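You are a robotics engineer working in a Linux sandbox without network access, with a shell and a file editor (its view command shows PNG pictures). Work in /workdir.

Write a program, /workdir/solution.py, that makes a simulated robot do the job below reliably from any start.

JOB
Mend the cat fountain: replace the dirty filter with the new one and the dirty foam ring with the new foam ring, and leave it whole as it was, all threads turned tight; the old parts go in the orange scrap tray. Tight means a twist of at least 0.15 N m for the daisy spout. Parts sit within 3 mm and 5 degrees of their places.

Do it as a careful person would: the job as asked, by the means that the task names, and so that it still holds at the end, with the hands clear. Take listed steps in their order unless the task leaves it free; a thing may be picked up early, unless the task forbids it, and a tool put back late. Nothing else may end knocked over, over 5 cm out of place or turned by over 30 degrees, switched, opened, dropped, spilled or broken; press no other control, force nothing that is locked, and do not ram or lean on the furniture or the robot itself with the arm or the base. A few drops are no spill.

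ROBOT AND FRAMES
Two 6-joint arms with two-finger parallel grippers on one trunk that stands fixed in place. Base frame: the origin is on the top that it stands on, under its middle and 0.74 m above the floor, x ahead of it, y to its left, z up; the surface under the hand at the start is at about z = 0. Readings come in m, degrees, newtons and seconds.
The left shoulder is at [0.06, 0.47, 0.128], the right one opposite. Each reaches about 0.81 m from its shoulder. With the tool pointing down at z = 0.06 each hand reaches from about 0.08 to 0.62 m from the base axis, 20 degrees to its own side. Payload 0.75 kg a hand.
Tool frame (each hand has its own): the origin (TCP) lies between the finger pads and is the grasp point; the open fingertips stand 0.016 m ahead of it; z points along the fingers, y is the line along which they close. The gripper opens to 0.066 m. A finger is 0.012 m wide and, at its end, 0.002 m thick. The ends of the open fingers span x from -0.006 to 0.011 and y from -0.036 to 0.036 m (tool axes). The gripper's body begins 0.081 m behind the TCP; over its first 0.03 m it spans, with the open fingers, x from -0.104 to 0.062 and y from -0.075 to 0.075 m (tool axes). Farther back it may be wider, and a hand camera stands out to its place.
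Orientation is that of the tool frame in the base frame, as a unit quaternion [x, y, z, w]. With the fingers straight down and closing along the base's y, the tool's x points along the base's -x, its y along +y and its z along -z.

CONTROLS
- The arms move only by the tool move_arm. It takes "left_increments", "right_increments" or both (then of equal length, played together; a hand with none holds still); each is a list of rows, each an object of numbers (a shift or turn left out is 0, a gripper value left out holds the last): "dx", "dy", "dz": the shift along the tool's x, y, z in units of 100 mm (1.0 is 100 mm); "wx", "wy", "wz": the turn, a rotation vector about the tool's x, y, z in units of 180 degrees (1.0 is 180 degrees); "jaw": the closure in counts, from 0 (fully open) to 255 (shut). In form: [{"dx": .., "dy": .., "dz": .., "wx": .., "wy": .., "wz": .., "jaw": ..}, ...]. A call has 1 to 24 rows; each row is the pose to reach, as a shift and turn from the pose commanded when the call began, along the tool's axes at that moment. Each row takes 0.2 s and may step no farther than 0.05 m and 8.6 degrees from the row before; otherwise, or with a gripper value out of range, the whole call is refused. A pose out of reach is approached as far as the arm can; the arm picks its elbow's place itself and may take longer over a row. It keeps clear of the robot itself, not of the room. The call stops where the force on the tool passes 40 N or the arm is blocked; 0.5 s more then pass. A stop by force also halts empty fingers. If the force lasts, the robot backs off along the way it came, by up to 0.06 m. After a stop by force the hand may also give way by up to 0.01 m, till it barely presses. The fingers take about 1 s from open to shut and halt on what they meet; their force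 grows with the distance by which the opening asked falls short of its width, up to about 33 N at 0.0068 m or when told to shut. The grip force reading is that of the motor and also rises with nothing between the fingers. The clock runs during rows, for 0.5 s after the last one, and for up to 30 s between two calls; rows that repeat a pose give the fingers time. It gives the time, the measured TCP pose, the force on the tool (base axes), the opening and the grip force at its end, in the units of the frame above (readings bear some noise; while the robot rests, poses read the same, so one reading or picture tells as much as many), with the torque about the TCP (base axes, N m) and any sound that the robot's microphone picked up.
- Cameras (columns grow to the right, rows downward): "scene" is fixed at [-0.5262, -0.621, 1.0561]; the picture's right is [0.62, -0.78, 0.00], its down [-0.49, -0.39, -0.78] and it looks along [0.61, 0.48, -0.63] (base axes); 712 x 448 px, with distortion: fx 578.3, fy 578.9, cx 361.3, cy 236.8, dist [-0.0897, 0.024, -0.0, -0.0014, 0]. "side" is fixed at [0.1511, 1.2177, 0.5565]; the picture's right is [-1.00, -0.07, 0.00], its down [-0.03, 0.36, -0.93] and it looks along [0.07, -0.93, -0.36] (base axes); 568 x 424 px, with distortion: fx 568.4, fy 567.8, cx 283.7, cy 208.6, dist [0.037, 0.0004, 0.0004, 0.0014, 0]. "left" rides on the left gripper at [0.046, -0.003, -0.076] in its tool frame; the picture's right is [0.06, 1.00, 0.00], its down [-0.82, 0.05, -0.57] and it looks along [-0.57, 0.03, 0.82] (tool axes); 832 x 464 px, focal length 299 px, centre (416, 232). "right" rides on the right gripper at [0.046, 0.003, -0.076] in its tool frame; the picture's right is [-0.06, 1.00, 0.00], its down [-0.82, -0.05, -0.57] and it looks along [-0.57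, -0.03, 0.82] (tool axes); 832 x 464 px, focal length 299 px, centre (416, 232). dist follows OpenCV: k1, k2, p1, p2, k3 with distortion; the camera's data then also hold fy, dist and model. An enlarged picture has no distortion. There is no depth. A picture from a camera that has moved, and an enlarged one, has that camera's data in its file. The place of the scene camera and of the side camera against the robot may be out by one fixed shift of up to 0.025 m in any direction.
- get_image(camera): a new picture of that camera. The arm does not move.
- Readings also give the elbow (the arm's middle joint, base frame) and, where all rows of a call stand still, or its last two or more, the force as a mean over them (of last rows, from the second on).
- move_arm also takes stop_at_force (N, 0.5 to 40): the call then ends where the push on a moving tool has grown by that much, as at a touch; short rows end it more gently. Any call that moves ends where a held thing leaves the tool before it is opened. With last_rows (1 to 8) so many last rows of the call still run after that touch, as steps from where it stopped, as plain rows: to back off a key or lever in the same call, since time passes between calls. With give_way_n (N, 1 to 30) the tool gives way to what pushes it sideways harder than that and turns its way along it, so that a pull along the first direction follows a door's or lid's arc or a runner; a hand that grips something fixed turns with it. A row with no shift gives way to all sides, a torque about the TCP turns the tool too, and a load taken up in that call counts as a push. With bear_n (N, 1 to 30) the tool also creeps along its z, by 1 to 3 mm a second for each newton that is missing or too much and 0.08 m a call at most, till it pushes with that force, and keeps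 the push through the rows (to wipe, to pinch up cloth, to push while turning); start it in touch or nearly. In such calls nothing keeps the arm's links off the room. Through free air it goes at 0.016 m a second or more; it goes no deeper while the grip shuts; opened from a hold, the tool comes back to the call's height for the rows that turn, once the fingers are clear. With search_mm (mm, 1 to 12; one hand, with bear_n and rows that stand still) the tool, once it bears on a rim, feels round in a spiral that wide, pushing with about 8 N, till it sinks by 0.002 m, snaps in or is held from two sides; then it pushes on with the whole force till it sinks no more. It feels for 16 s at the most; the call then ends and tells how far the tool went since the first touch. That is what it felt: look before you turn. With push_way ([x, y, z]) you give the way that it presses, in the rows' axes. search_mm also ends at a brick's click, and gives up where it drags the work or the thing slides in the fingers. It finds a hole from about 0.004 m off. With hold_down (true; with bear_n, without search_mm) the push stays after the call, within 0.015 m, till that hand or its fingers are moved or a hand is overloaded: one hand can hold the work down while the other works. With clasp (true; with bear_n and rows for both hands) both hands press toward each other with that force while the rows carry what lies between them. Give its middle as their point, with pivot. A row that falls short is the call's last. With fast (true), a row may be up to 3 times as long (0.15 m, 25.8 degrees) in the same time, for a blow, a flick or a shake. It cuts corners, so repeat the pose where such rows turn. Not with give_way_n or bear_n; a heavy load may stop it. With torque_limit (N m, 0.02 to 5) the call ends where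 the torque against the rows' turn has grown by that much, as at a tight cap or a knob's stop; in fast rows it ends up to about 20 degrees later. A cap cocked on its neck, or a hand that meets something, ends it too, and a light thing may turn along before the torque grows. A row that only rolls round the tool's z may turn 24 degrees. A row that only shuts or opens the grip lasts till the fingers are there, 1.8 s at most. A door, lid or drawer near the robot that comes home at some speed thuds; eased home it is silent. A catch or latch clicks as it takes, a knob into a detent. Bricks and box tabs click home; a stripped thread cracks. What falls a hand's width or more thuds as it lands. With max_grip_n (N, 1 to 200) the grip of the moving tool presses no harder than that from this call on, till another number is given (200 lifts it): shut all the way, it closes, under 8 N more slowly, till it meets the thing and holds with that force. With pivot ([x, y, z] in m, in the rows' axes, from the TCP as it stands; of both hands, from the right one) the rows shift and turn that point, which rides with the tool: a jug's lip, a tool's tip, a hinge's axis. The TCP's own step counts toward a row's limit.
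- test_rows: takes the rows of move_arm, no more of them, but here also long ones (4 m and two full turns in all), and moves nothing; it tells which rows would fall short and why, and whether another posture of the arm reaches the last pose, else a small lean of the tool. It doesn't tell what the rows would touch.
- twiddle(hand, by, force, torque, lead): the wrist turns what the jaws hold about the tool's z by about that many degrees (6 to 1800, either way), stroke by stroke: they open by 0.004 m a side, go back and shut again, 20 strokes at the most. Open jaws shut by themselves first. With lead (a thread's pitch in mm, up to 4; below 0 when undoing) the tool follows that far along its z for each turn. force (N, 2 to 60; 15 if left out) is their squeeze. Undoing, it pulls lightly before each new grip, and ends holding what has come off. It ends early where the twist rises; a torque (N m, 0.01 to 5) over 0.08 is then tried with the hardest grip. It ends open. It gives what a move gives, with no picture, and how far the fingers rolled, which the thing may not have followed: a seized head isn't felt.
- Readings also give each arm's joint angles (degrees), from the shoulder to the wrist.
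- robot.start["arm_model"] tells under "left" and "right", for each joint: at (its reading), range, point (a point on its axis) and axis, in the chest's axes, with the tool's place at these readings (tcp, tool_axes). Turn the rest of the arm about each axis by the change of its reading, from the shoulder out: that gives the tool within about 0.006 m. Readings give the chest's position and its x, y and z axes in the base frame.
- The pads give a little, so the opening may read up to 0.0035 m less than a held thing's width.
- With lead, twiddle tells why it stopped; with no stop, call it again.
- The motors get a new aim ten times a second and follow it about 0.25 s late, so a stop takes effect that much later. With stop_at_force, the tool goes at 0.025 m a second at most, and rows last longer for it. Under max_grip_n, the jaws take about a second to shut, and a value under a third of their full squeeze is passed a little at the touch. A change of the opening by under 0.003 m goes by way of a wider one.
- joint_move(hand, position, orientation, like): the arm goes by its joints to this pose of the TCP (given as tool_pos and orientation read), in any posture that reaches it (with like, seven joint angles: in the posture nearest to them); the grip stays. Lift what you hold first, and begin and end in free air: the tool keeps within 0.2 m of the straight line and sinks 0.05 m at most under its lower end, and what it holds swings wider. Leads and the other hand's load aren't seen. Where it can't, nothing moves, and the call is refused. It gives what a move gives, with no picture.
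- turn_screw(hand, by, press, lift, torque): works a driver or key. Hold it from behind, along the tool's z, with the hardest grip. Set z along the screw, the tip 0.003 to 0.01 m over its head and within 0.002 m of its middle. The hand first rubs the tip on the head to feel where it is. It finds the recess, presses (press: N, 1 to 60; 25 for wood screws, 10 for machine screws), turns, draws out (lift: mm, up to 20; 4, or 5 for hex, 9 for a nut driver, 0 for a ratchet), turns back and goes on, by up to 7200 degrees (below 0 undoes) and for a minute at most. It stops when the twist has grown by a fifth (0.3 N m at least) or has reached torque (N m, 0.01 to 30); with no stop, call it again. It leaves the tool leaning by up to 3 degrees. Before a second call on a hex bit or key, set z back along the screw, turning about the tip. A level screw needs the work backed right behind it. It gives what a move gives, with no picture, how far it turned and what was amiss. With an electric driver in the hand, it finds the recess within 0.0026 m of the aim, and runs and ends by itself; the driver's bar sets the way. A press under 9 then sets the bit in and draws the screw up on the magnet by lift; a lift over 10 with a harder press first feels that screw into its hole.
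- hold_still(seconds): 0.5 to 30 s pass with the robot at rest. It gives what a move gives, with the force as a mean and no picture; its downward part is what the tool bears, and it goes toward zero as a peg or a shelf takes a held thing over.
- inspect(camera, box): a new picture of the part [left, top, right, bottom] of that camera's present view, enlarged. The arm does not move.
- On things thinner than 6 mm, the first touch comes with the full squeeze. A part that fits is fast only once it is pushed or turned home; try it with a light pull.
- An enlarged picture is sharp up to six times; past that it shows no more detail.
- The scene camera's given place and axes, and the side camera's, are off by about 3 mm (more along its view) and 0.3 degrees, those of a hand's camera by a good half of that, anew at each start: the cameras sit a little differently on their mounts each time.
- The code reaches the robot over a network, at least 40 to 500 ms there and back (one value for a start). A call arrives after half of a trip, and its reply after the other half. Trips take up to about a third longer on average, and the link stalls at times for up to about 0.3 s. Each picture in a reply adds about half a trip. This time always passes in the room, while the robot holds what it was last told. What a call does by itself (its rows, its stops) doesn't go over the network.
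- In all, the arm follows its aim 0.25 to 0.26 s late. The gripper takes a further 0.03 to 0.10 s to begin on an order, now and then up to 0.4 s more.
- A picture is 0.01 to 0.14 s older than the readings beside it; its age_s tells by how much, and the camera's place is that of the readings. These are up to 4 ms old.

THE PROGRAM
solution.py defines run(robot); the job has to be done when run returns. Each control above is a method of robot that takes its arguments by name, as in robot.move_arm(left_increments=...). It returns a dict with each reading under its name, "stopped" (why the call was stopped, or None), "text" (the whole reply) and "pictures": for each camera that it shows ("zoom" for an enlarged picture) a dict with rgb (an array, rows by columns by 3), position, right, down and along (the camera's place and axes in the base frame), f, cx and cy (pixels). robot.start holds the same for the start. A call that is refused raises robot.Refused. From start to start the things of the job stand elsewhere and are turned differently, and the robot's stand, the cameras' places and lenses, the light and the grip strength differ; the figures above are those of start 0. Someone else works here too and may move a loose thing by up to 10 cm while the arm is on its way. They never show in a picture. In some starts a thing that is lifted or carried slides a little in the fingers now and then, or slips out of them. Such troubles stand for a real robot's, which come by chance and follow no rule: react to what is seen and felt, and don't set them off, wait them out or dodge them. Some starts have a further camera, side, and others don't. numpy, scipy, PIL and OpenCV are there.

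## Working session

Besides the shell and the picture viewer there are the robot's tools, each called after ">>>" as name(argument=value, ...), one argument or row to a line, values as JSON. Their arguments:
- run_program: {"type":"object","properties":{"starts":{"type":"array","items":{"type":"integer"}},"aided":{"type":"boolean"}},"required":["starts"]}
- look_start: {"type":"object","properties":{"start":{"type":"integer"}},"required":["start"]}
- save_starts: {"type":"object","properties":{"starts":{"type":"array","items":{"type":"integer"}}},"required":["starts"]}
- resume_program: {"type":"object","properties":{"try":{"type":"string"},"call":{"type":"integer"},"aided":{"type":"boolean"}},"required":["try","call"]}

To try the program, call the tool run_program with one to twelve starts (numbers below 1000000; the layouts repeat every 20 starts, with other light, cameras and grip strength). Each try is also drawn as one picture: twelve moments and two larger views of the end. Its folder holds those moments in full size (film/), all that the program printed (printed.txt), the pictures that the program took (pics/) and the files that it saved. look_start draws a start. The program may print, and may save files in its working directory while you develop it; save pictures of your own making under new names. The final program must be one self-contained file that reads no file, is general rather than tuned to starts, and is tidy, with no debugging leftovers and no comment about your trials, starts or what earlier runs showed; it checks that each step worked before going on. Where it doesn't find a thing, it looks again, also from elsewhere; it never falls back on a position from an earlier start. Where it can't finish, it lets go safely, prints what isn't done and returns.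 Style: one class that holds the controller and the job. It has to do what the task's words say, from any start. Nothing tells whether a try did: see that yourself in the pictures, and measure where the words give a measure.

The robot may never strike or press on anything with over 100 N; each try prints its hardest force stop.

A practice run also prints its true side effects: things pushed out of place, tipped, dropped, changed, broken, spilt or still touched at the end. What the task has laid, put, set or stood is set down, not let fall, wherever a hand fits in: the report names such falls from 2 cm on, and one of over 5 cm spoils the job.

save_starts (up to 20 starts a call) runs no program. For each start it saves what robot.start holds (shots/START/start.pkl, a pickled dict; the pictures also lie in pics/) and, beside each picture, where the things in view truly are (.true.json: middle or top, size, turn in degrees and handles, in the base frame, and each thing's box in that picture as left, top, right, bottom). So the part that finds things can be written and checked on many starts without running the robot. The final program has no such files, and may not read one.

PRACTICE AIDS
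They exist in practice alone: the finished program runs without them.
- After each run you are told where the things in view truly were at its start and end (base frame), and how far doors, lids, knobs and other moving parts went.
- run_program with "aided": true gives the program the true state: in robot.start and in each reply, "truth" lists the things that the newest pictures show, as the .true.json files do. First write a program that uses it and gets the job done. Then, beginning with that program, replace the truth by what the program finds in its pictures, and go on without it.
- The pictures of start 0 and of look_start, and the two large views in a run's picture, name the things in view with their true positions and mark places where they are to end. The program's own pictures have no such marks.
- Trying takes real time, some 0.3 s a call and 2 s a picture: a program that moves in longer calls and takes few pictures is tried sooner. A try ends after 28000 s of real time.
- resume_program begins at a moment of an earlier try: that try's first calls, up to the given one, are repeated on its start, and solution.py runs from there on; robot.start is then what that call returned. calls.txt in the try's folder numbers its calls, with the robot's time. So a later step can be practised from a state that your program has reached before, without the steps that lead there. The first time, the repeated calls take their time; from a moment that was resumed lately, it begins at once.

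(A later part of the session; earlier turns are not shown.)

```bash
cd /workdir/dev && cat k_cal.py k_map.py
```

```text
    # ---------------------------------------------------------------- cameras

    @staticmethod
    def picture_axes(picture):
        return Rotation.from_matrix(np.array([picture["right"], picture["down"], picture["along"]])).as_matrix()

    def camera_pose(self, hand, q, offsets, mount_error):
        place, tool = self.chain(hand, q + offsets)[:2]
        seat, axes = self.arms[hand].mount
        return place + tool @ (seat + mount_error[:3]), axes @ self.turn(mount_error[3:]) @ tool.T

    def snapshot(self, hand):
        """A picture from the hand's camera, with the camera's true pose."""
        picture = self.call("get_image", camera=hand)["pictures"][hand]
        seat, axes = self.arms[hand].mount
        tool = self.picture_axes(picture).T @ axes
        q = self.solve(hand, picture["position"] - tool @ seat, tool, self.joints(hand))
        return self.place_view(SimpleNamespace(
            hand=hand, q=self.joints(hand) if q is None else q, rgb=picture["rgb"], f=picture["f"],
            centre=np.array([picture["cx"], picture["cy"]]) - 0.5, gap=self.gap(hand)))

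    def look(self, hand):
        """A view from the hand at rest, ready to be measured in."""
        arm = self.arms[hand]
        self.call("hold_still", seconds=0.5)
        view = self.prepare(self.snapshot(hand))
        if arm.holds:
            self.poses[arm.holds] = self.compose((view.tcp, view.tool), arm.in_hand)
        return view

    def place_view(self, view):
        arm = self.arms[view.hand]
        view.place, view.axes = self.camera_pose(view.hand, view.q, arm.offsets, arm.mount_error)
        view.tcp, view.tool = self.chain(view.hand, view.q + arm.offsets)[:2]
        return view

    @staticmethod
    def project(view, points):
        local = (points - view.place) @ view.axes.T
        return local[..., :2] / np.maximum(local[..., 2:], 1e-3) * view.f + view.centre

    @staticmethod
    def on_level(view, pixels, z):
        """Where the rays through these pixels meet the level z (far away for those that never do)."""
        pixels = np.asarray(pixels, float)
        rays = np.concatenate([(pixels - view.centre) / view.f, np.ones(pixels.shape[:-1] + (1,))], -1) @ view.axes
        return view.place + rays * (z - view.place[2]) / np.minimum(rays[..., 2:], -1e-3)

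    # ---------------------------------------------------------------- calibration on the dish's ring of dashes

    @staticmethod
    def dark_spots(rgb):
        """Middles and areas of the small dark spots that lie wholly on white."""
        grey = cv2.cvtColor(rgb, cv2.COLOR_RGB2GRAY).astype(np.float32)
        ground = cv2.morphologyEx(grey, cv2.MORPH_CLOSE, np.ones((29, 29)))
        count, labels, stats, _ = cv2.connectedComponentsWithStats(((grey < 0.6 * ground) & (ground > 90)).astype(np.uint8))
        darkest = rgb.min(2)
        spots = []
        for i in range(1, count):
            x, y, w, h, area = stats[i]
            if not 5 < area < 1200 or min(x, y) < 4 or x + w + 4 > grey.shape[1] or y + h + 4 > grey.shape[0]:
                continue
            box = np.s_[y - 4:y + h + 4, x - 4:x + w + 4]
            near, mid, far = (cv2.dilate((labels[box] == i).astype(np.uint8), np.ones((n, n))) > 0 for n in (3, 4, 6))
            white = np.median(grey[box][far & ~near])
            weight = np.clip(white - grey[box], 0, None) * near
            if np.percentile(darkest[box][far & ~mid], 5) < 0.62 * white or not weight.any():
                continue
            rows, columns = np.mgrid[box]
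            spots.append([(weight * columns).sum() / weight.sum(), (weight * rows).sum() / weight.sum(), area])
        return np.array(spots).reshape(-1, 3)

    def dash_points(self, foot, angles):
        return foot + np.c_[DASH_R * self.heading(angles).T, np.full(len(angles), DASH_Z)]

    def find_dashes(self, view, foot):
        """The dish in a view, by its dashes, if it is about level with this foot; it is sought there first. Else None."""
        spots, level = self.dark_spots(view.rgb), foot[2]
        points, right, down = (self.on_level(view, spots[:, :2] + step, level + DASH_Z) for step in ((0, 0), (1, 0), (0, 1)))
        sizes = spots[:, 2] * np.abs(np.cross(right - points, down - points)[:, 2]) / DASH_AREA
        likely = (np.linalg.norm(points - view.place, axis=1) < 0.75) & (sizes > 0.35) & (sizes < 1.8)
        pixels, points, sizes = spots[likely, :2], points[likely, :2], sizes[likely]
        on_ring = np.abs(np.linalg.norm(points - foot[:2], axis=1) - DASH_R) < 0.011
        matches = [self.match_dashes(view, pixels, on_ring & (np.abs(sizes - 1) < leeway), foot, 5) for leeway in (0.3, 0.15, 0.8)]
        if len(points) >= 9 and max(len(match.pixels) if match else 0 for match in matches) < max(9, 0.8 * on_ring.sum()):
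            centres = (points[:, None] + DASH_R * self.heading(np.arange(48) * np.pi / 24).T).reshape(-1, 2)
            radii = np.linalg.norm(points - centres[:, None], axis=2)
            votes = np.maximum(0, 1 - np.abs(radii - DASH_R) / 0.012).sum(1) - 0.5 * (radii < DASH_R - 0.025).sum(1)
            for _ in range(4):
                best = votes.argmax()
                matches.append(self.match_dashes(view, pixels, np.abs(radii[best] - DASH_R) < 0.02, np.r_[centres[best], level], 9))
                if matches[-1]:
                    break
                votes[np.linalg.norm(centres - centres[best], axis=1) < 0.01] = -np.inf
        return max(filter(None, matches), key=lambda match: len(match.pixels), default=None)

    def match_dashes(self, view, spots, chosen, foot, fewest):
        """Number the chosen spots by freeing the camera's pose until they lie evenly on the ring; then take in the rest."""
        pixels, tolerance = spots[chosen], 0.35 + 0.03 / (view.place[2] - foot[2])
        if len(pixels) < fewest:
            return None

        def shifted(x):
            return SimpleNamespace(place=view.place + x[:3], axes=view.axes @ self.turn([x[3], x[4], 0]), f=view.f, centre=view.centre)

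        def spokes(x):
            return (self.on_level(shifted(x), pixels, foot[2] + DASH_Z) - foot)[:, :2]

        def misses(x, angles):
            return self.project(shifted(x), self.dash_points(foot, x[5] + angles)) - pixels

        x = least_squares(lambda y: np.r_[(np.linalg.norm(spokes(y), axis=1) - DASH_R) / 0.0005, y[2] / 0.01, y[3:] / (4 * DEG)],
                          np.zeros(5), loss="soft_l1", x_scale=0.01, max_nfev=30).x
        x = np.r_[x, np.angle(np.exp(2j * np.pi * self.angle_of(spokes(x).T) / DASH_STEP).sum()) / (2 * np.pi) * DASH_STEP]
        for stage in range(4):
            angles = np.round((self.angle_of(spokes(x).T) - x[5]) / DASH_STEP) * DASH_STEP
            if stage > 1:
                if np.mean(np.abs(misses(x, angles)).max(1) < tolerance) < 0.6:
                    return None
                pixels = spots
                angles = np.round((self.angle_of(spokes(x).T) - x[5]) / DASH_STEP) * DASH_STEP
                near = np.abs(misses(x, angles)).max(1) < 5 * tolerance
                pixels, angles = spots[near], angles[near]
            x = least_squares(lambda y: np.r_[misses(y, angles).ravel(), y[3:5]], x, loss="cauchy", f_scale=0.5, x_scale=0.01,
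                              max_nfev=20).x
        good = np.abs(misses(x, angles)).max(1) < tolerance
        if good.sum() < fewest or abs(x[2]) > 0.05 or np.abs(x[3:5]).max() > 12 * DEG:
            return None
        axes = view.axes.T @ shifted(x).axes
        middle = self.on_level(view, self.project(shifted(x), foot + UP * DASH_Z), foot[2] + DASH_Z)[:2]
        return SimpleNamespace(view=view, pixels=pixels[good], angles=x[5] + angles[good], middle=middle,
                               pose=(view.place + axes @ (foot - shifted(x).place), axes))

    def fit_arm(self, hand, sightings):
        """Set the joint offsets and the camera mount that explain all sightings.
        Gives the misfit and the dish's place and turn as this arm sees them."""
        arm, seat = self.arms[hand], self.parts[DISH].seat
        spread = np.r_[np.full(6, 2.5 * DEG), np.full(3, 0.002), np.full(3, 0.25 * DEG)]
        phase = sightings[0].angles[0]
        spokes = [seen.angles - seen.angles[0] + np.round((seen.angles[0] - phase) / DASH_STEP) * DASH_STEP for seen in sightings]

        def misfit(x):
            out = [x[:12] / spread]
            for seen, angles in zip(sightings, spokes):
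                place, axes = self.camera_pose(hand, seen.view.q, x[:6], x[6:12])
                view = SimpleNamespace(place=place, axes=axes, f=seen.view.f, centre=seen.view.centre)
                error = self.project(view, self.dash_points(np.r_[x[12:14], seat], x[14] + angles)) - seen.pixels
                out += [(error - error.mean(0)).ravel() / 0.15, error.mean(0) / 0.25]
            return np.concatenate(out)

        fit = least_squares(misfit, np.r_[arm.offsets, arm.mount_error, sightings[-1].middle, phase], x_scale=0.01, method="lm")
        arm.offsets, arm.mount_error = fit.x[:6], fit.x[6:12]
        return np.sqrt(np.mean(fit.fun ** 2)), fit.x[12:]

    def viewpoint(self, hand, target, side, back, z, pitch=0.0, roll=0.0):
        """A tool pose, back from target and turned by side from the arm's own line; None if it is not safe to take."""
        yaw = self.bearing(hand, target) + side
        place, tool = np.r_[target[:2] - back * self.heading(yaw), z], self.downward(yaw, pitch, roll)
        if np.linalg.norm(place[:2]) < 0.19 or np.linalg.norm(place[:2] - self.arms[hand].shoulder) < 0.15 or place[0] < 0.02:
            return None
        return None if self.joints_for(hand, place, tool, spare=5 * DEG) is None else (place, tool)

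    def calibrate(self, hand, centre, views):
        """Look at the dish from many sides and fit the arm's errors to what is seen.
        Gives the dish's place and turn, or None."""
        sightings, misfit, dish = [], np.inf, None
        for side, back, z, pitch, roll in CALIBRATION_VIEWS:
            poses = (self.viewpoint(hand, centre, way * side * share * DEG, back + more, z - 0.02 * (share < 1 and z > 0.2),
                                    (pitch * share - 120 * max(more - 0.06, 0)) * DEG, roll * DEG)
                     for way in (1, -1) for more in np.arange(0, 0.28, 0.03) for share in (1, 0.7, 0.45) if share > 0.9 - 6 * more)
            pose = next(filter(None, poses), None)
            if pose is None:
                continue
            self.swing(hand, *pose, step=0.03)
            self.call("hold_still", seconds=0.5)
            views.append(self.snapshot(hand))
            seen = self.find_dashes(views[-1], np.r_[centre, self.parts[DISH].seat])
            if seen and len(seen.pixels) > 8:
                sightings.append(seen)
                misfit, dish = self.fit_arm(hand, sightings)
                centre = dish[:2]
        if len(sightings) < 4 or misfit > 2.5:
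            self.arms[hand].offsets, self.arms[hand].mount_error = np.zeros(6), np.zeros(6)
            return None
        self.balance_on_dish(hand, sightings)
        return dish

    def balance_on_dish(self, hand, sightings):
        """Take the camera's colour cast from the white dish."""
        colours = []
        for seen in sightings:
            dashes = seen.pixels
            colours.append(self.sample(seen.view.rgb.astype(np.float32), dashes + 0.18 * (dashes.mean(0) - dashes)))
        colours = np.vstack(colours)
        white = np.median(colours[colours.sum(1) <= np.median(colours.sum(1))], 0)
        self.arms[hand].balance = (white[1] / white).astype(np.float32)

    def reconcile(self, dishes):
        """Neither arm can see its own first joint's error. Turn both until they agree on the dish; gives its place."""
        def seen(hand, turn):
            shoulder = self.arms[hand].shoulder
            return np.r_[shoulder + self.turn(UP * turn)[:2, :2] @ (dishes[hand][:2] - shoulder), dishes[hand][2] + turn]

        def misfit(turns):
            apart = seen("left", turns[0]) - seen("right", turns[1])
            apart[2] = (apart[2] + DASH_STEP / 2) % DASH_STEP - DASH_STEP / 2
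            return np.r_[apart / [0.001, 0.001, 0.2 * DEG], turns / (1.5 * DEG)]

        fit = least_squares(misfit, np.zeros(2))
        turns = fit.x if fit.cost < 60 else np.zeros(2)
        for hand, turn in zip(HANDS, turns):
            self.arms[hand].offsets[0] += turn * self.arms[hand].axes[0, 2]
        return np.mean([seen(hand, turn)[:2] for hand, turn in zip(HANDS, turns)], 0)

    # ---------------------------------------------------------------- the table and what stands on it

    def look_round(self, hand, radius=0.22, sides=(-20, 15, 48, 78), pitch=0.0):
        """Pictures from above everything, from the hand's own side to the middle of the table."""
        shoulder = self.arms[hand].shoulder
        for side in sides:
            yaw = -np.sign(shoulder[1]) * side * DEG
            place = np.r_[shoulder + (radius + 0.001 * abs(side)) * self.heading(yaw), 0.3]
            self.swing(hand, place, self.downward(yaw, (pitch - 0.25 * abs(side)) * DEG))
            yield self.snapshot(hand)

    def look_all_over(self):
        """Views of the whole table, as far as the hands reach."""
        for radius, pitch in ((0.2, 30), (0.24, 0)):
            for hand in self.by_nearness(self.poses[BOWL][0]):
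                self.use(hand)
                self.rise(hand)
                yield from self.look_round(hand, radius, (90, 55, 20, -20), pitch)

    def find_fountain(self, views):
        """The fountain's rough place. The pictures taken are added to views."""
        for radius, sides in ((0.22, (78, 48, 15, -20)), (0.3, (-5, 30, 62, 90)), (0.16, (100, 70, 40, 10))):
            fresh = []
            for hand in HANDS:
                self.use(hand)
                fresh += self.look_round(hand, radius, sides)
            views += fresh
            sightings = list(filter(None, (self.find_dashes(view, UP * self.parts[DISH].seat) for view in fresh)))
            if sightings:
                return max(sightings, key=lambda seen: len(seen.pixels)).middle
        raise Trouble("the fountain is nowhere to be seen")

    def survey(self):
        """Find the fountain, calibrate both arms on it, then map the table."""
        for hand in HANDS[::-1]:
            self.park(hand)
        for _ in range(3):
            views, dishes = [], {}
            centre = self.find_fountain(views)
            for hand in self.by_nearness(centre)[::-1]:
                self.use(hand)
                dishes[hand] = self.calibrate(hand, centre, views)
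            if all(dish is not None for dish in dishes.values()):
                break
        else:
            raise Trouble("the arms cannot be calibrated")
        self.put_bowl(self.reconcile(dishes))
        self.main = self.by_nearness(self.poses[BOWL][0])[0]
        views = [self.place_view(view) for view in views]
        self.see_tray(views)
        self.map_room(views)
        for name in (NEW_FILTER, NEW_FOAM):
            self.spot_in_any(views, name)

    def map_points(self):
        return MAP_CORNER + np.moveaxis(np.indices(MAP_SHAPE), 0, -1) * MAP_CELL

    def bare_table(self, view, wood):
        """Mask of the pixels that show bare wood."""
        tint, size = self.chroma(view.image), np.linalg.norm(wood)
        along, across = tint @ wood / size ** 2, np.abs(tint @ (wood[::-1] * [1, -1])) / size
        bare = (along > 0.4) & (along < 2.4) & (across < 0.05 + 0.15 * along * size) & (view.image[..., 0] > 45)
        return cv2.morphologyEx(bare.astype(np.float32), cv2.MORPH_OPEN, np.ones((3, 3))) * view.clear

    def map_room(self, views):
        """Space is free where bare wood was seen through it, and above such space. Keeps the distance to the rest."""
        points, votes = self.map_points(), np.zeros(MAP_SHAPE)
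        for hand in HANDS:
            own = [view for view in views if view.hand == hand]
            wood = np.median(np.vstack([self.chroma(view.rgb[:150:8, ::8] * self.arms[hand].balance).reshape(-1, 2)
                                        for view in own if view.place[2] > 0.33]), 0)
            for view in map(self.prepare, own):
                rays = points - view.place
                steep = -rays[..., 2] > 0.35 * np.linalg.norm(rays, axis=-1)
                votes += self.sample(self.bare_table(view, wood), self.project(view, points)) * steep
        free = np.maximum.accumulate(votes > [0.9] + np.zeros(MAP_SHAPE) + 0.9 * (points[..., 2] > 0), axis=2)
        free |= np.linalg.norm((points - self.poses[BOWL][0])[..., :2], axis=-1) < 0.115
        if self.tray is not None:
            free |= (np.abs((points - self.tray[0]) @ self.tray[1])[..., :2] < TRAY_HALF + 0.025).all(-1)
        free[..., -2:] |= (np.linalg.norm(points[..., :2], axis=-1) > 0.06)[..., -2:]
        self.room = distance_transform_edt(free, sampling=MAP_CELL)

    def room_at(self, points):
        """How far points are from the things that are known only from the map."""
        cells = np.moveaxis((np.asarray(points) - MAP_CORNER) / MAP_CELL, -1, 0)
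        return map_coordinates(self.room, cells.reshape(3, -1), order=1, mode="nearest").reshape(cells.shape[1:]) - 0.005

    def see_tray(self, views):
        """Find the orange tray in the views; keeps its place and turn. Gives whether it was found."""
        cell, orange = 0.004, 0
        middle, reach = (np.array([0.25, 0.0]), 0.6) if self.tray is None else (self.tray[0], 0.3)
        for view in map(self.prepare, views):
            colours, points = self.flatten(view, view.image, middle, reach, TRAY_RIM * 0.7, cell)
            weight = self.sample(view.clear, self.project(view, points))
            weight *= ((view.place[2] / np.linalg.norm(points - view.place, axis=2)) ** 4) * (self.in_front(view, points))
            red = self.chroma(colours)[..., 0] > 0.5
            orange = orange + np.dstack([weight * red, weight])
        proof = ((2 * orange[..., 0] - orange[..., 1]) / (orange[..., 1] + 0.01)).astype(np.float32)
        steps = np.stack(np.meshgrid(*[np.arange(-32, 33) * cell] * 2, indexing="ij"), -1)
        best = (0.22, None)
        for yaw in np.arange(0, 180, 4) * DEG:
            outside = (np.abs(steps @ self.turn(UP * yaw)[:2, :2]) - TRAY_HALF).max(2)
            shape = np.where(outside < 0.02, np.clip(-outside / cell, -1, 1), 0) * (outside > -0.025)
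            shape = (shape / np.abs(shape).sum()).astype(np.float32)
            votes = 2 * cv2.filter2D(proof, -1, shape) - cv2.filter2D(np.abs(proof), -1, np.abs(shape))
            votes *= cv2.filter2D(np.maximum(proof, 0), -1, np.maximum(shape, 0)) > 0.14
            if votes.max() > best[0]:
                place = points[np.unravel_index(votes.argmax(), votes.shape)]
                best = (votes.max(), (np.r_[place[:2], TRAY_FLOOR], self.turn(UP * yaw)))
        self.tray = best[1] or self.tray
        return best[1] is not None

    def in_front(self, view, points):
        """Which of these points of the table are not hidden by the fountain or by what the hand holds."""
        arm, seen = self.arms[view.hand], np.ones(points.shape[:-1], bool)
        for name, (place, _) in self.solids():
            part, place = self.parts[name], view.tcp + view.tool @ arm.in_hand[0] if name == arm.holds else place
            for z in (place[2], place[2] + part.height * 0.7):
                crossing = view.place + (points - view.place) * np.clip((z - view.place[2]) / (points[..., 2:] - view.place[2]), 0, 1)
                seen &= np.linalg.norm((crossing - place)[..., :2], axis=-1) > part.radius + 0.003
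        return seen

    def spot_in_any(self, views, name):
        """Note where a loose part lies, if the views agree on a place. Gives whether they do."""
        fits = list(filter(None, (self.spot_part([view], name, view.place, 0.35, flat=True) for view in map(self.prepare, views[::2]))))
        places = np.array([fit.pose[0] for fit in fits]).reshape(-1, 3)
        near = np.linalg.norm(places[:, None] - places, axis=2) < 0.012
        weights = np.array([fit.support ** 3 * fit.count for fit in fits])
        if fits and near[(near @ weights).argmax()].sum() >= 2:
            self.poses[name] = fits[(near[(near @ weights).argmax()] * weights).argmax()].pose
        return name in self.poses

    # ---------------------------------------------------------------- planning

    def hand_points(self, opening):
        """Points all over the fingers and the body of the hand, in tool axes."""
        points = []
        for z in np.arange(TIP, -0.076, -0.004):
            low, high, thick = (np.interp(-z, -FINGER[:, 0], FINGER[:, k]) for k in (1, 2, 3))
            points += [(x, side * (opening / 2 + y), z) for side in (-1, 1) for x in np.linspace(low, high, 4)
                       for y in (0, thick / 2, thick)]
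        for low, high in HAND_BOXES:
            points += list(np.stack(np.meshgrid(*np.linspace(low, high, 6).T), -1).reshape(-1, 3))
        return np.array(points)

    def tray_distance(self, points):
        """How far points are from the tray's walls."""
        local = (points - self.tray[0]) @ self.tray[1]
        across = np.abs((np.abs(local[..., :2]) - TRAY_HALF + 0.004).max(-1)) - 0.004
        return np.hypot(np.maximum(across, 0), np.maximum(points[..., 2] - TRAY_RIM, 0)) + np.minimum(across, 0)

    def crowding(self, name, points, place, tool):
        """The cost of bringing the hand down to this pose round a part: it grows as other things come near."""
        points = place + points @ tool.T
        points = np.vstack([points, points[::3] + UP * 0.015, points[::3] + UP * 0.03])
        gaps = [self.distance(other, pose, points).min() for other, pose in self.solids(name, *self.stack * (name in self.stack))]
        gaps += [points[points[:, 2] > 0.01, 2].min()]
        if self.tray is not None:
            gaps.append(self.tray_distance(points).min())
        unknown = self.room_at(points[points[:, 2] > 0.06]).min()
        return (np.maximum(0, 1 - np.array(gaps) / 0.012) ** 2).sum() * 8 + max(0, 1 - unknown / 0.04) ** 2 * 3

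    def easiest(self, hand, name, opening, choices):
        """Of the (place, tool, cost) choices, the reachable one that leaves the hand most room."""
        points, best = self.hand_points(opening), (np.inf, None)
        costs = [cost + self.crowding(name, points, place, tool) for place, tool, cost in choices]
        for i in np.argsort(costs):
            place, tool, _ = choices[i]
            if costs[i] >= best[0]:
                break
            q = self.joints_for(hand, place, tool, spare=6 * DEG)
            if q is not None and self.joints_for(hand, self.overhead(hand, place), tool, q) is not None:
                best = min(best, (costs[i] + 0.3 * (q[5] / np.pi) ** 2, i))
        if best[1] is None:
            raise Trouble(f"the {hand} hand cannot reach for the {name}")
        return choices[best[1]][:2]

    def overhead(self, hand, place):
        """The point over this place at which the hand, and what it holds, pass above the fountain."""
        arm = self.arms[hand]
        top = max((pose[0][2] + self.parts[name].height for name, pose in self.solids(arm.holds)), default=0.2)
        return np.r_[place[:2], max(top + 0.016 + (TIP if arm.holds is None else arm.in_hand[0][2]), 0.135, place[2])]

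    def lean_for(self, hand, place):
        """The least outward lean of the tool with which the hand reaches this place; None if none does."""
        for lean in (0, -10, -20):
            tool = self.downward(self.bearing(hand, place), lean * DEG)
            if self.joints_for(hand, np.r_[place[:2], 0.14], tool, spare=12 * DEG) is not None:
                return lean * DEG
        return None

    def choose_spot(self, name, hands):
        """A clear spot on the table for a part, that these hands reach. It is kept free of other parts from now on."""
        radius, purpose = self.parts[name].radius, name if len(hands) == 1 else "handing over"
        points = self.map_points()[..., 0, :].reshape(-1, 3)
        points = points[(np.abs(points[:, 0] - 0.25) < 0.175) & (np.abs(points[:, 1]) < 0.555)]
        taken = [(pose[0], self.parts[other].radius + 0.01 * (other == BOWL)) for other, pose in self.solids(name)]
        taken += [spot for other, spot in self.spots.items() if other != purpose]
        gaps = np.min([self.room_at(points)] + [np.linalg.norm((points - place)[:, :2], axis=1) - size for place, size in taken], 0)
        if self.tray is not None:
            gaps = np.minimum(gaps, (np.abs((points - self.tray[0]) @ self.tray[1])[:, :2] - TRAY_HALF).max(1))
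        reaches = np.array([np.linalg.norm(points[:, :2] - self.arms[hand].shoulder, axis=1) for hand in hands])
        merit = np.minimum(gaps - radius, 0.04) + 2 * np.minimum(gaps - radius - 0.012, 0)
        merit += 0.5 * np.minimum(self.room_at(points + UP * 0.12) - 0.12, 0) - 0.03 * np.linalg.norm(points - self.poses[BOWL][0], axis=1)
        merit -= (0.25 * np.maximum(reaches - 0.52, 0) + 0.5 * np.maximum(0.24 - reaches, 0)).sum(0)
        leaning = len(hands) > 1
        for i in np.argsort(-merit):
            if gaps[i] > radius and reaches[:, i].max() < (0.66 if leaning else 0.53):
                if all(self.lean_for(hand, points[i]) is not None for hand in hands):
                    self.spots[purpose] = (points[i], radius)
                    return points[i]
        raise Trouble(f"the table has no room for the {name}")

    def route(self, hand, place, tool):
        """Motor angles for a level move, straight or in an arc, whichever keeps farther from things."""
        arm, points, routes = self.arms[hand], self.hand_points(self.gap(hand))[::7], []
        if arm.holds:
            points = np.vstack([points, arm.in_hand[0] + self.parts[arm.holds].points[::7] @ arm.in_hand[1].T])
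        for path in (self.line(hand, place, tool, 0.03), self.sweep(hand, place, tool, 0.03)):
            poses = [self.chain(hand, q + arm.offsets)[:2] for q in path]
            room = np.array([min(self.room_at(at + points @ axes.T).min(), np.linalg.norm(at[:2] - arm.shoulder) - 0.15)
                             for at, axes in poses])
            routes.append((np.mean(np.maximum(0, 0.06 - room) ** 2), len(routes), path))
        return min(routes)[2]

    def rise(self, hand):
        """Go straight up to where the hand passes above the fountain."""
        place, tool = self.pose(hand)
        clear = self.overhead(hand, place)
        while clear[2] > place[2] + 0.004 and self.joints_for(hand, clear, tool, self.joints(hand), spare=0) is None:
            clear[2] -= 0.004
        if clear[2] > place[2] + 0.004:
            self.move(hand, clear, tool, step=0.02)

    def travel(self, hand, place, tool, within=None):
        """Go over everything to the point above a place; within asks for that precision there."""
        self.use(hand)
        self.rise(hand)
        place = self.overhead(hand, place)
        path = self.route(hand, place, tool)
        if within:
            self.settle(hand, place, tool, within, path)
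        else:
            self.drive(hand, path)

    def park(self, hand):
        """Draw the hand up and back to its own side."""
        arm = self.arms[hand]
        if BOWL in self.poses:
            self.rise(hand)
        place, bearing = self.pose(hand)[0], self.bearing(hand, self.pose(hand)[0])
        if np.linalg.norm(place[:2] - arm.shoulder) > 0.36 and self.room is None:
            self.move(hand, np.r_[arm.shoulder + 0.3 * self.heading(bearing), max(place[2], 0.25)], self.downward(bearing), step=0.04)
        self.swing(hand, np.r_[arm.shoulder + [0.22, 0], 0.28], self.downward(0))
        arm.parked = True

    def use(self, hand):
        """Get the other hand out of this one's way."""
        for other, arm in self.arms.items():
            if other != hand and not arm.parked:
                self.park(other)
        self.arms[hand].parked = False

    def put_bowl(self, centre):
        """Note the bowl's place, and with it that of all that sits on its riser."""
        self.poses[BOWL] = (np.r_[centre[:2], 0], np.eye(3))
        for name in self.stack:
            axes = self.aligned(self.poses[name][1], UP) if name in self.poses else np.eye(3)
            self.poses[name] = (np.r_[centre[:2], self.parts[name].seat], axes)
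```

```bash
cd /workdir/dev && cat k_see.py
```

```text
    # ---------------------------------------------------------------- finding round parts by their edges

    def new_part(self, profile, marks, face, zone=(0, 99, -1), **facts):
        corners = np.array(profile, float)
        solid = cv2.fillPoly(np.zeros((400, 480), np.uint8), [np.round((corners + [0, 50]) * 2).astype(np.int32)], 1)
        depth, away = (cv2.distanceTransform(mask, cv2.DIST_L2, 5) for mask in (solid, 1 - solid))
        sides = np.roll(corners, -1, 0) - corners
        normals = sides[:, ::-1] * [1, -1]
        edges = [(corner, normals[i - 1], normals[i]) for i, corner in enumerate(corners)
                 if zone[0] < corner[0] < zone[1] and corner[1] > zone[2] and tuple(corner) not in marks
                 and sides[i - 1] @ normals[i] > 0]
        edges += [(np.array(mark), UP[1:], -UP[1:]) for mark in marks]
        points, faces = [], []
        for (radius, height), *beside in edges:
            count = int(np.clip(2.5 * radius, 20, 120))
            outward = self.heading(np.arange(count) * 2 * np.pi / count).T
            points.append(np.c_[radius * outward, np.full(count, height)] / 1000)
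            faces.append([np.c_[r * outward, np.full(count, z)] for r, z in beside])
        patch = [np.r_[r * self.heading(a), face[2]] / 1000 for r in np.linspace(face[0], face[1], 3) for a in np.arange(19) / 3]
        return SimpleNamespace(field=(away - depth) / 2000, points=np.vstack(points), faces=np.hstack(faces),
                               patch=np.array(patch), face=np.array(face) / 1000, radius=corners[:, 0].max() / 1000,
                               height=corners[:, 1].max() / 1000, **facts)

    def distance(self, name, pose, points):
        """How far points are from a part's surface; below zero inside it."""
        local = (points - pose[0]) @ pose[1]
        field = self.parts[name].field
        row, column = (local[..., 2] + 0.05) * 2000 + 0.5, np.hypot(local[..., 0], local[..., 1]) * 2000 + 0.5
        return field[np.clip(row, 0, field.shape[0] - 1).astype(int), np.minimum(column, field.shape[1] - 1).astype(int)]

    def finger_points(self, gap, side):
        return np.array([(x, side * (gap / 2 + y), z) for z, *xs, thick in FINGER for x in xs for y in (0, thick)])

    def prepare(self, view):
        """The view with a white-balanced image, its edges and a mask of what the fingers leave in sight."""
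        view = SimpleNamespace(**vars(view))
        view.image = view.rgb.astype(np.float32) * self.arms[view.hand].balance
        view.soft = cv2.GaussianBlur(np.sqrt(view.image + 10), (0, 0), 0.7)
        slope = cv2.Sobel(view.soft, -1, 1, 0, scale=0.25) + 1j * cv2.Sobel(view.soft, -1, 0, 1, scale=0.25)
        grain = (slope ** 2).sum(2)
        grain /= np.abs(grain) + 0.25
        hidden = np.zeros(view.rgb.shape[:2], np.uint8)
        for side in (-1, 1):
            pixels = self.project(view, view.tcp + self.finger_points(view.gap, side) @ view.tool.T)
            cv2.fillConvexPoly(hidden, cv2.convexHull(np.clip(pixels, -4000, 4000).astype(np.int32)), 1)
        hidden[[0, -1]] = hidden[:, [0, -1]] = 1
        view.clear = (1 - cv2.dilate(hidden, np.ones((9, 9)))).astype(np.float32)
        view.grain = cv2.GaussianBlur(np.dstack([grain.real, grain.imag]) * view.clear[..., None], (0, 0), 1.0)
        return view

    @staticmethod
    def sample(image, pixels):
        flat = np.asarray(pixels, np.float32).reshape(len(pixels), -1, 2)
        values = cv2.remap(image, flat[..., 0], flat[..., 1], cv2.INTER_LINEAR)
        return values.reshape(pixels.shape[:-1] + image.shape[2:])

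    def in_sight(self, view, points, solids):
        """Which points are hidden neither by the fingers nor by these (name, pose) solids."""
        seen = self.sample(view.clear, self.project(view, points)) > 0.5
        rays = view.place - points
        along = points[:, None] + (rays / np.linalg.norm(rays, axis=1)[:, None])[:, None] * np.arange(0.002, 0.11, 0.0025)[:, None]
        for name, pose in solids:
            seen &= self.distance(name, pose, along).min(1) > -0.0006
        return seen

    def contour(self, view, name, pose, others):
        """The points of a part that show as edges in a view, in the part's own axes."""
        part, (place, axes) = self.parts[name], pose
        facing = (part.faces * ((view.place - place) @ axes - part.points)).sum(2) > 0
        points = part.points[facing[0] != facing[1]]
        return points[self.in_sight(view, place + points @ axes.T, [(name, pose), *others])] if len(points) else points

    def drawn(self, view, pose, points):
        """The pixels of contour points, and the contour's normals there."""
        pixels, ahead = (self.project(view, pose[0] + (points + k * np.cross(UP, points)) @ pose[1].T) for k in (0, 0.01))
        return pixels, (ahead - pixels)[:, ::-1] * [1, -1] / np.linalg.norm(ahead - pixels, axis=1)[:, None]

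    def snap(self, view, name, pose, reach, others):
        """Shift a pose sideways, by up to reach, to where most edges run along its contour. Gives their share and the pose."""
        points = self.contour(view, name, pose, others)
        if len(points) < 20:
            return 0.0, pose
        pixels, normals = self.drawn(view, pose, points)
        middle = pose[0] + pose[1][:, 2] * self.parts[name].face[2]
        span = int(min(reach * view.f / np.linalg.norm(middle - view.place), 60)) + 1
        grain = cv2.copyMakeBorder(view.grain, *[span] * 4, cv2.BORDER_CONSTANT)
        votes = sum(grain[row:row + 2 * span + 1, column:column + 2 * span + 1] @ np.float32([x * x - y * y, 2 * x * y])
                    for (column, row), (x, y) in zip(np.round(pixels).astype(int), normals)) / len(points)
        shift = np.array(np.unravel_index(votes.argmax(), votes.shape))[::-1] - span
        return votes.max(), (pose[0] + self.on_level(view, self.project(view, middle) + shift, middle[2]) - middle, pose[1])

    def edge_offsets(self, view, pixels, normals, window):
        """For each pixel, how far along its normal the likeliest edge lies, and how strong that is."""
        steps = np.arange(-np.ceil(2.5 * window) - 1, np.ceil(2.5 * window) + 1.5, 0.5)
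        across = normals[:, ::-1] * [1, -1]
        strips = np.stack([self.sample(view.soft, pixels[:, None] + k * across[:, None] + steps[:, None] * normals[:, None])
                           for k in (-1.5, 0, 1.5)])
        line = strips.mean(0)
        strength = np.linalg.norm(line[:, 2:] - line[:, :-2], axis=2)
        askew = np.linalg.norm(strips[2] - strips[0], axis=2)[:, 1:-1] / 3
        before, here, after = strength[:, :-2], strength[:, 1:-1], strength[:, 2:]
        offsets = steps[2:-2] + 0.25 * (after - before) / np.maximum(2 * here - before - after, 1e-6)
        quality = np.where((here >= before) & (here > after), np.maximum(here - 1.5 * askew[:, 1:-1], 0), 0)
        best = (np.sqrt(quality) * np.exp(-0.5 * (steps[2:-2] / window) ** 2)).argmax(1)
        rows = np.arange(len(pixels))
        return np.clip(offsets[rows, best], steps[0], steps[-1]), quality[rows, best]

    def fit_part(self, views, name, pose, spread, others=(), windows=(4, 3, 2, 1.5, 1.2)):
        """Lay a part's contour on the edges in the views. spread: how far its middle may be from the given pose along
        the base's axes, and how far its axis may lean. Gives the pose, the share of the contour found and its length."""
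        part, middle = self.parts[name], UP * self.parts[name].face[2]
        spread = np.r_[spread[:3], spread[3], spread[3]]
        x, support, count = np.zeros(5), 0.0, 0

        def posed(x):
            axes = pose[1] @ self.turn([x[3], x[4], 0])
            return pose[0] + x[:3] + (pose[1] - axes) @ middle, axes

        def pixels_at(x, view, points):
            place, axes = posed(x)
            return self.project(view, place + points @ axes.T)

        for window in windows:
            rows, offsets, strengths = [], [], []
            for view in views:
                points = self.contour(view, name, posed(x), others)
                if not len(points):
                    continue
                pixels, normals = self.drawn(view, posed(x), points)
                offset, strength = self.edge_offsets(view, pixels, normals, window)
                rows.append(np.stack([((pixels_at(x + d, view, points) - pixels) * normals).sum(1) / 1e-5
                                      for d in np.eye(5) * 1e-5], 1))
                offsets.append(offset)
                strengths.append(strength)
            if sum(map(len, rows)) < 12:
                return SimpleNamespace(pose=pose, support=0.0, count=0)
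            rows, offsets, strengths = np.vstack(rows), np.concatenate(offsets), np.concatenate(strengths)
            step = np.zeros(5)
            for _ in range(5):
                weights = strengths / (strengths + 0.4) / (1 + ((offsets - rows @ step) / (0.5 * window)) ** 2) / 2
                step = np.linalg.solve(rows.T @ (rows * weights[:, None]) + np.diag(spread ** -2.0),
                                       rows.T @ (weights * offsets) - x / spread ** 2)
            x = x + step
            support = np.mean(np.exp(-0.5 * (offsets - rows @ step) ** 2) * np.minimum(strengths / 0.3, 1))
            count = len(rows)
        return SimpleNamespace(pose=posed(x), support=support, count=count)

    @staticmethod
    def chroma(colours):
        """Red and blue against green, as logarithms: the same in light and shade."""
        logs = np.log(colours + 12)
        return logs[..., [0, 2]] - logs[..., 1:2]

    def likeness(self, name, colours):
        """From 0 to 1, how much colours look like a part's."""
        own = np.array(self.parts[name].colour)
        miss = self.chroma(colours) - own
        size = np.linalg.norm(own)
        along = miss @ own / max(size, 1e-6)
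        return np.exp(-0.5 * (((miss ** 2).sum(-1) - along ** 2) / (0.06 + 0.13 * size) ** 2 + (along / (0.06 + 0.3 * size)) ** 2))

    def likeness_at(self, view, name, pose, others):
        """How much the face of a part, if it lay at this pose, has that part's colour."""
        if self.parts[name].colour is None:
            return 1.0
        points = pose[0] + self.parts[name].patch @ pose[1].T
        points = points[self.in_sight(view, points, [(name, pose), *others])]
        return self.likeness(name, np.median(self.sample(view.image, self.project(view, points)), 0)) if len(points) > 5 else 0.0

    def solids(self, *leave_out):
        return [(name, pose) for name, pose in self.poses.items() if name not in leave_out]

    def best_fit(self, views, name, guesses, reach):
        """The best proof of a part in the views near any of the (pose, spread) guesses, or None."""
        others = self.solids(name)
        snapped = [(*self.snap(views[-1], name, pose, reach, others), spread) for pose, spread in guesses]
        fits = []
        for _, pose, spread in sorted(snapped, key=lambda s: -s[0])[:4]:
            fit = self.fit_part(views, name, pose, spread, others)
            fit.likeness = max(self.likeness_at(view, name, fit.pose, others) for view in views)
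            if fit.support > 0.5 and fit.count >= 25 and fit.likeness > 0.15:
                fits.append(fit)
        return max(fits, key=lambda fit: fit.support, default=None)

    def flatten(self, view, image, centre, reach, z, cell):
        """An image laid on the level z round centre, and the points of its cells."""
        steps = np.arange(-reach, reach + cell / 2, cell)
        points = np.stack(np.broadcast_arrays(centre[0] + steps[:, None], centre[1] + steps, z), -1)
        return self.sample(image, self.project(view, points)), points

    def colour_spots(self, view, name, centre, reach, count=4):
        """Pixels of the patches round centre that have a part's colour and about its size."""
        part, cell = self.parts[name], 0.002
        colours, points = self.flatten(view, view.image, centre, reach + 0.05, part.face[2], cell)
        clear = self.sample(view.clear, self.project(view, points))
        alike = (self.likeness(name, colours) * clear * np.minimum(colours.max(2) / 50, 1)).astype(np.float32)
        size = part.face[1] / cell
        votes = cv2.GaussianBlur(alike, (0, 0), 0.5 * size) - 1.2 * cv2.GaussianBlur(alike, (0, 0), 1.5 * size)
        peaks = (votes == cv2.dilate(votes, np.ones((11, 11)))) & (votes > 0.04)
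        peaks &= np.linalg.norm(points[..., :2] - centre[:2], axis=2) < reach
        return self.project(view, points[peaks][np.argsort(-votes[peaks])[:count]])

    def ways_to_lie(self, view, name, pixel, flat):
        """The (pose, spread) guesses for a part whose face shows at this pixel."""
        face, guesses = UP * self.parts[name].face[2], []
        for foot in (0.0, 0.004, 0.011, 0.02, 0.03, 0.04, 0.05, 0.062):
            middle = self.on_level(view, pixel, foot + face[2])
            outward = (middle - self.poses[BOWL][0]) * [1, 1, 0]
            if foot < 0.005 and np.linalg.norm(outward) > 0.08:
                guesses.append(((middle - face, np.eye(3)), [0.005, 0.005, 0.001, DEG]))
            if not flat and (0.03 if foot > 0.01 else 0.07) < np.linalg.norm(outward) < 0.115:
                for lean in (-15 * DEG, 0, 15 * DEG):
                    axes = self.turn(np.cross(UP, outward) * lean / np.linalg.norm(outward))
                    guesses.append(((middle - axes @ face, axes), [0.005, 0.005, 0.006, 8 * DEG]))
        return guesses

    def has_room(self, name, pose):
        """Whether a part could lie so, without being inside another."""
        part = self.parts[name]
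        points = pose[0] + np.vstack([part.patch - UP * depth for depth in (0.003, 0.008)]) @ pose[1].T
        return (np.linalg.norm((pose[0] - self.poses[BOWL][0])[:2]) > part.radius
                and all(np.mean(self.distance(other, place, points) < 0.001) < (0.4 if other == BOWL else 0.12)
                        for other, place in self.solids(name)))

    def spot_part(self, views, name, centre, reach, flat=False):
        """Find a loose part in the views, within reach of centre."""
        fits = [self.best_fit(views, name, self.ways_to_lie(views[-1], name, pixel, flat), 0.016)
                for pixel in self.colour_spots(views[-1], name, centre, reach)]
        fits = [fit for fit in fits if fit and fit.support > 0.65 and fit.count >= 40 and self.has_room(name, fit.pose)]
        return max(fits, key=lambda fit: fit.support * fit.likeness ** 0.2, default=None)
```

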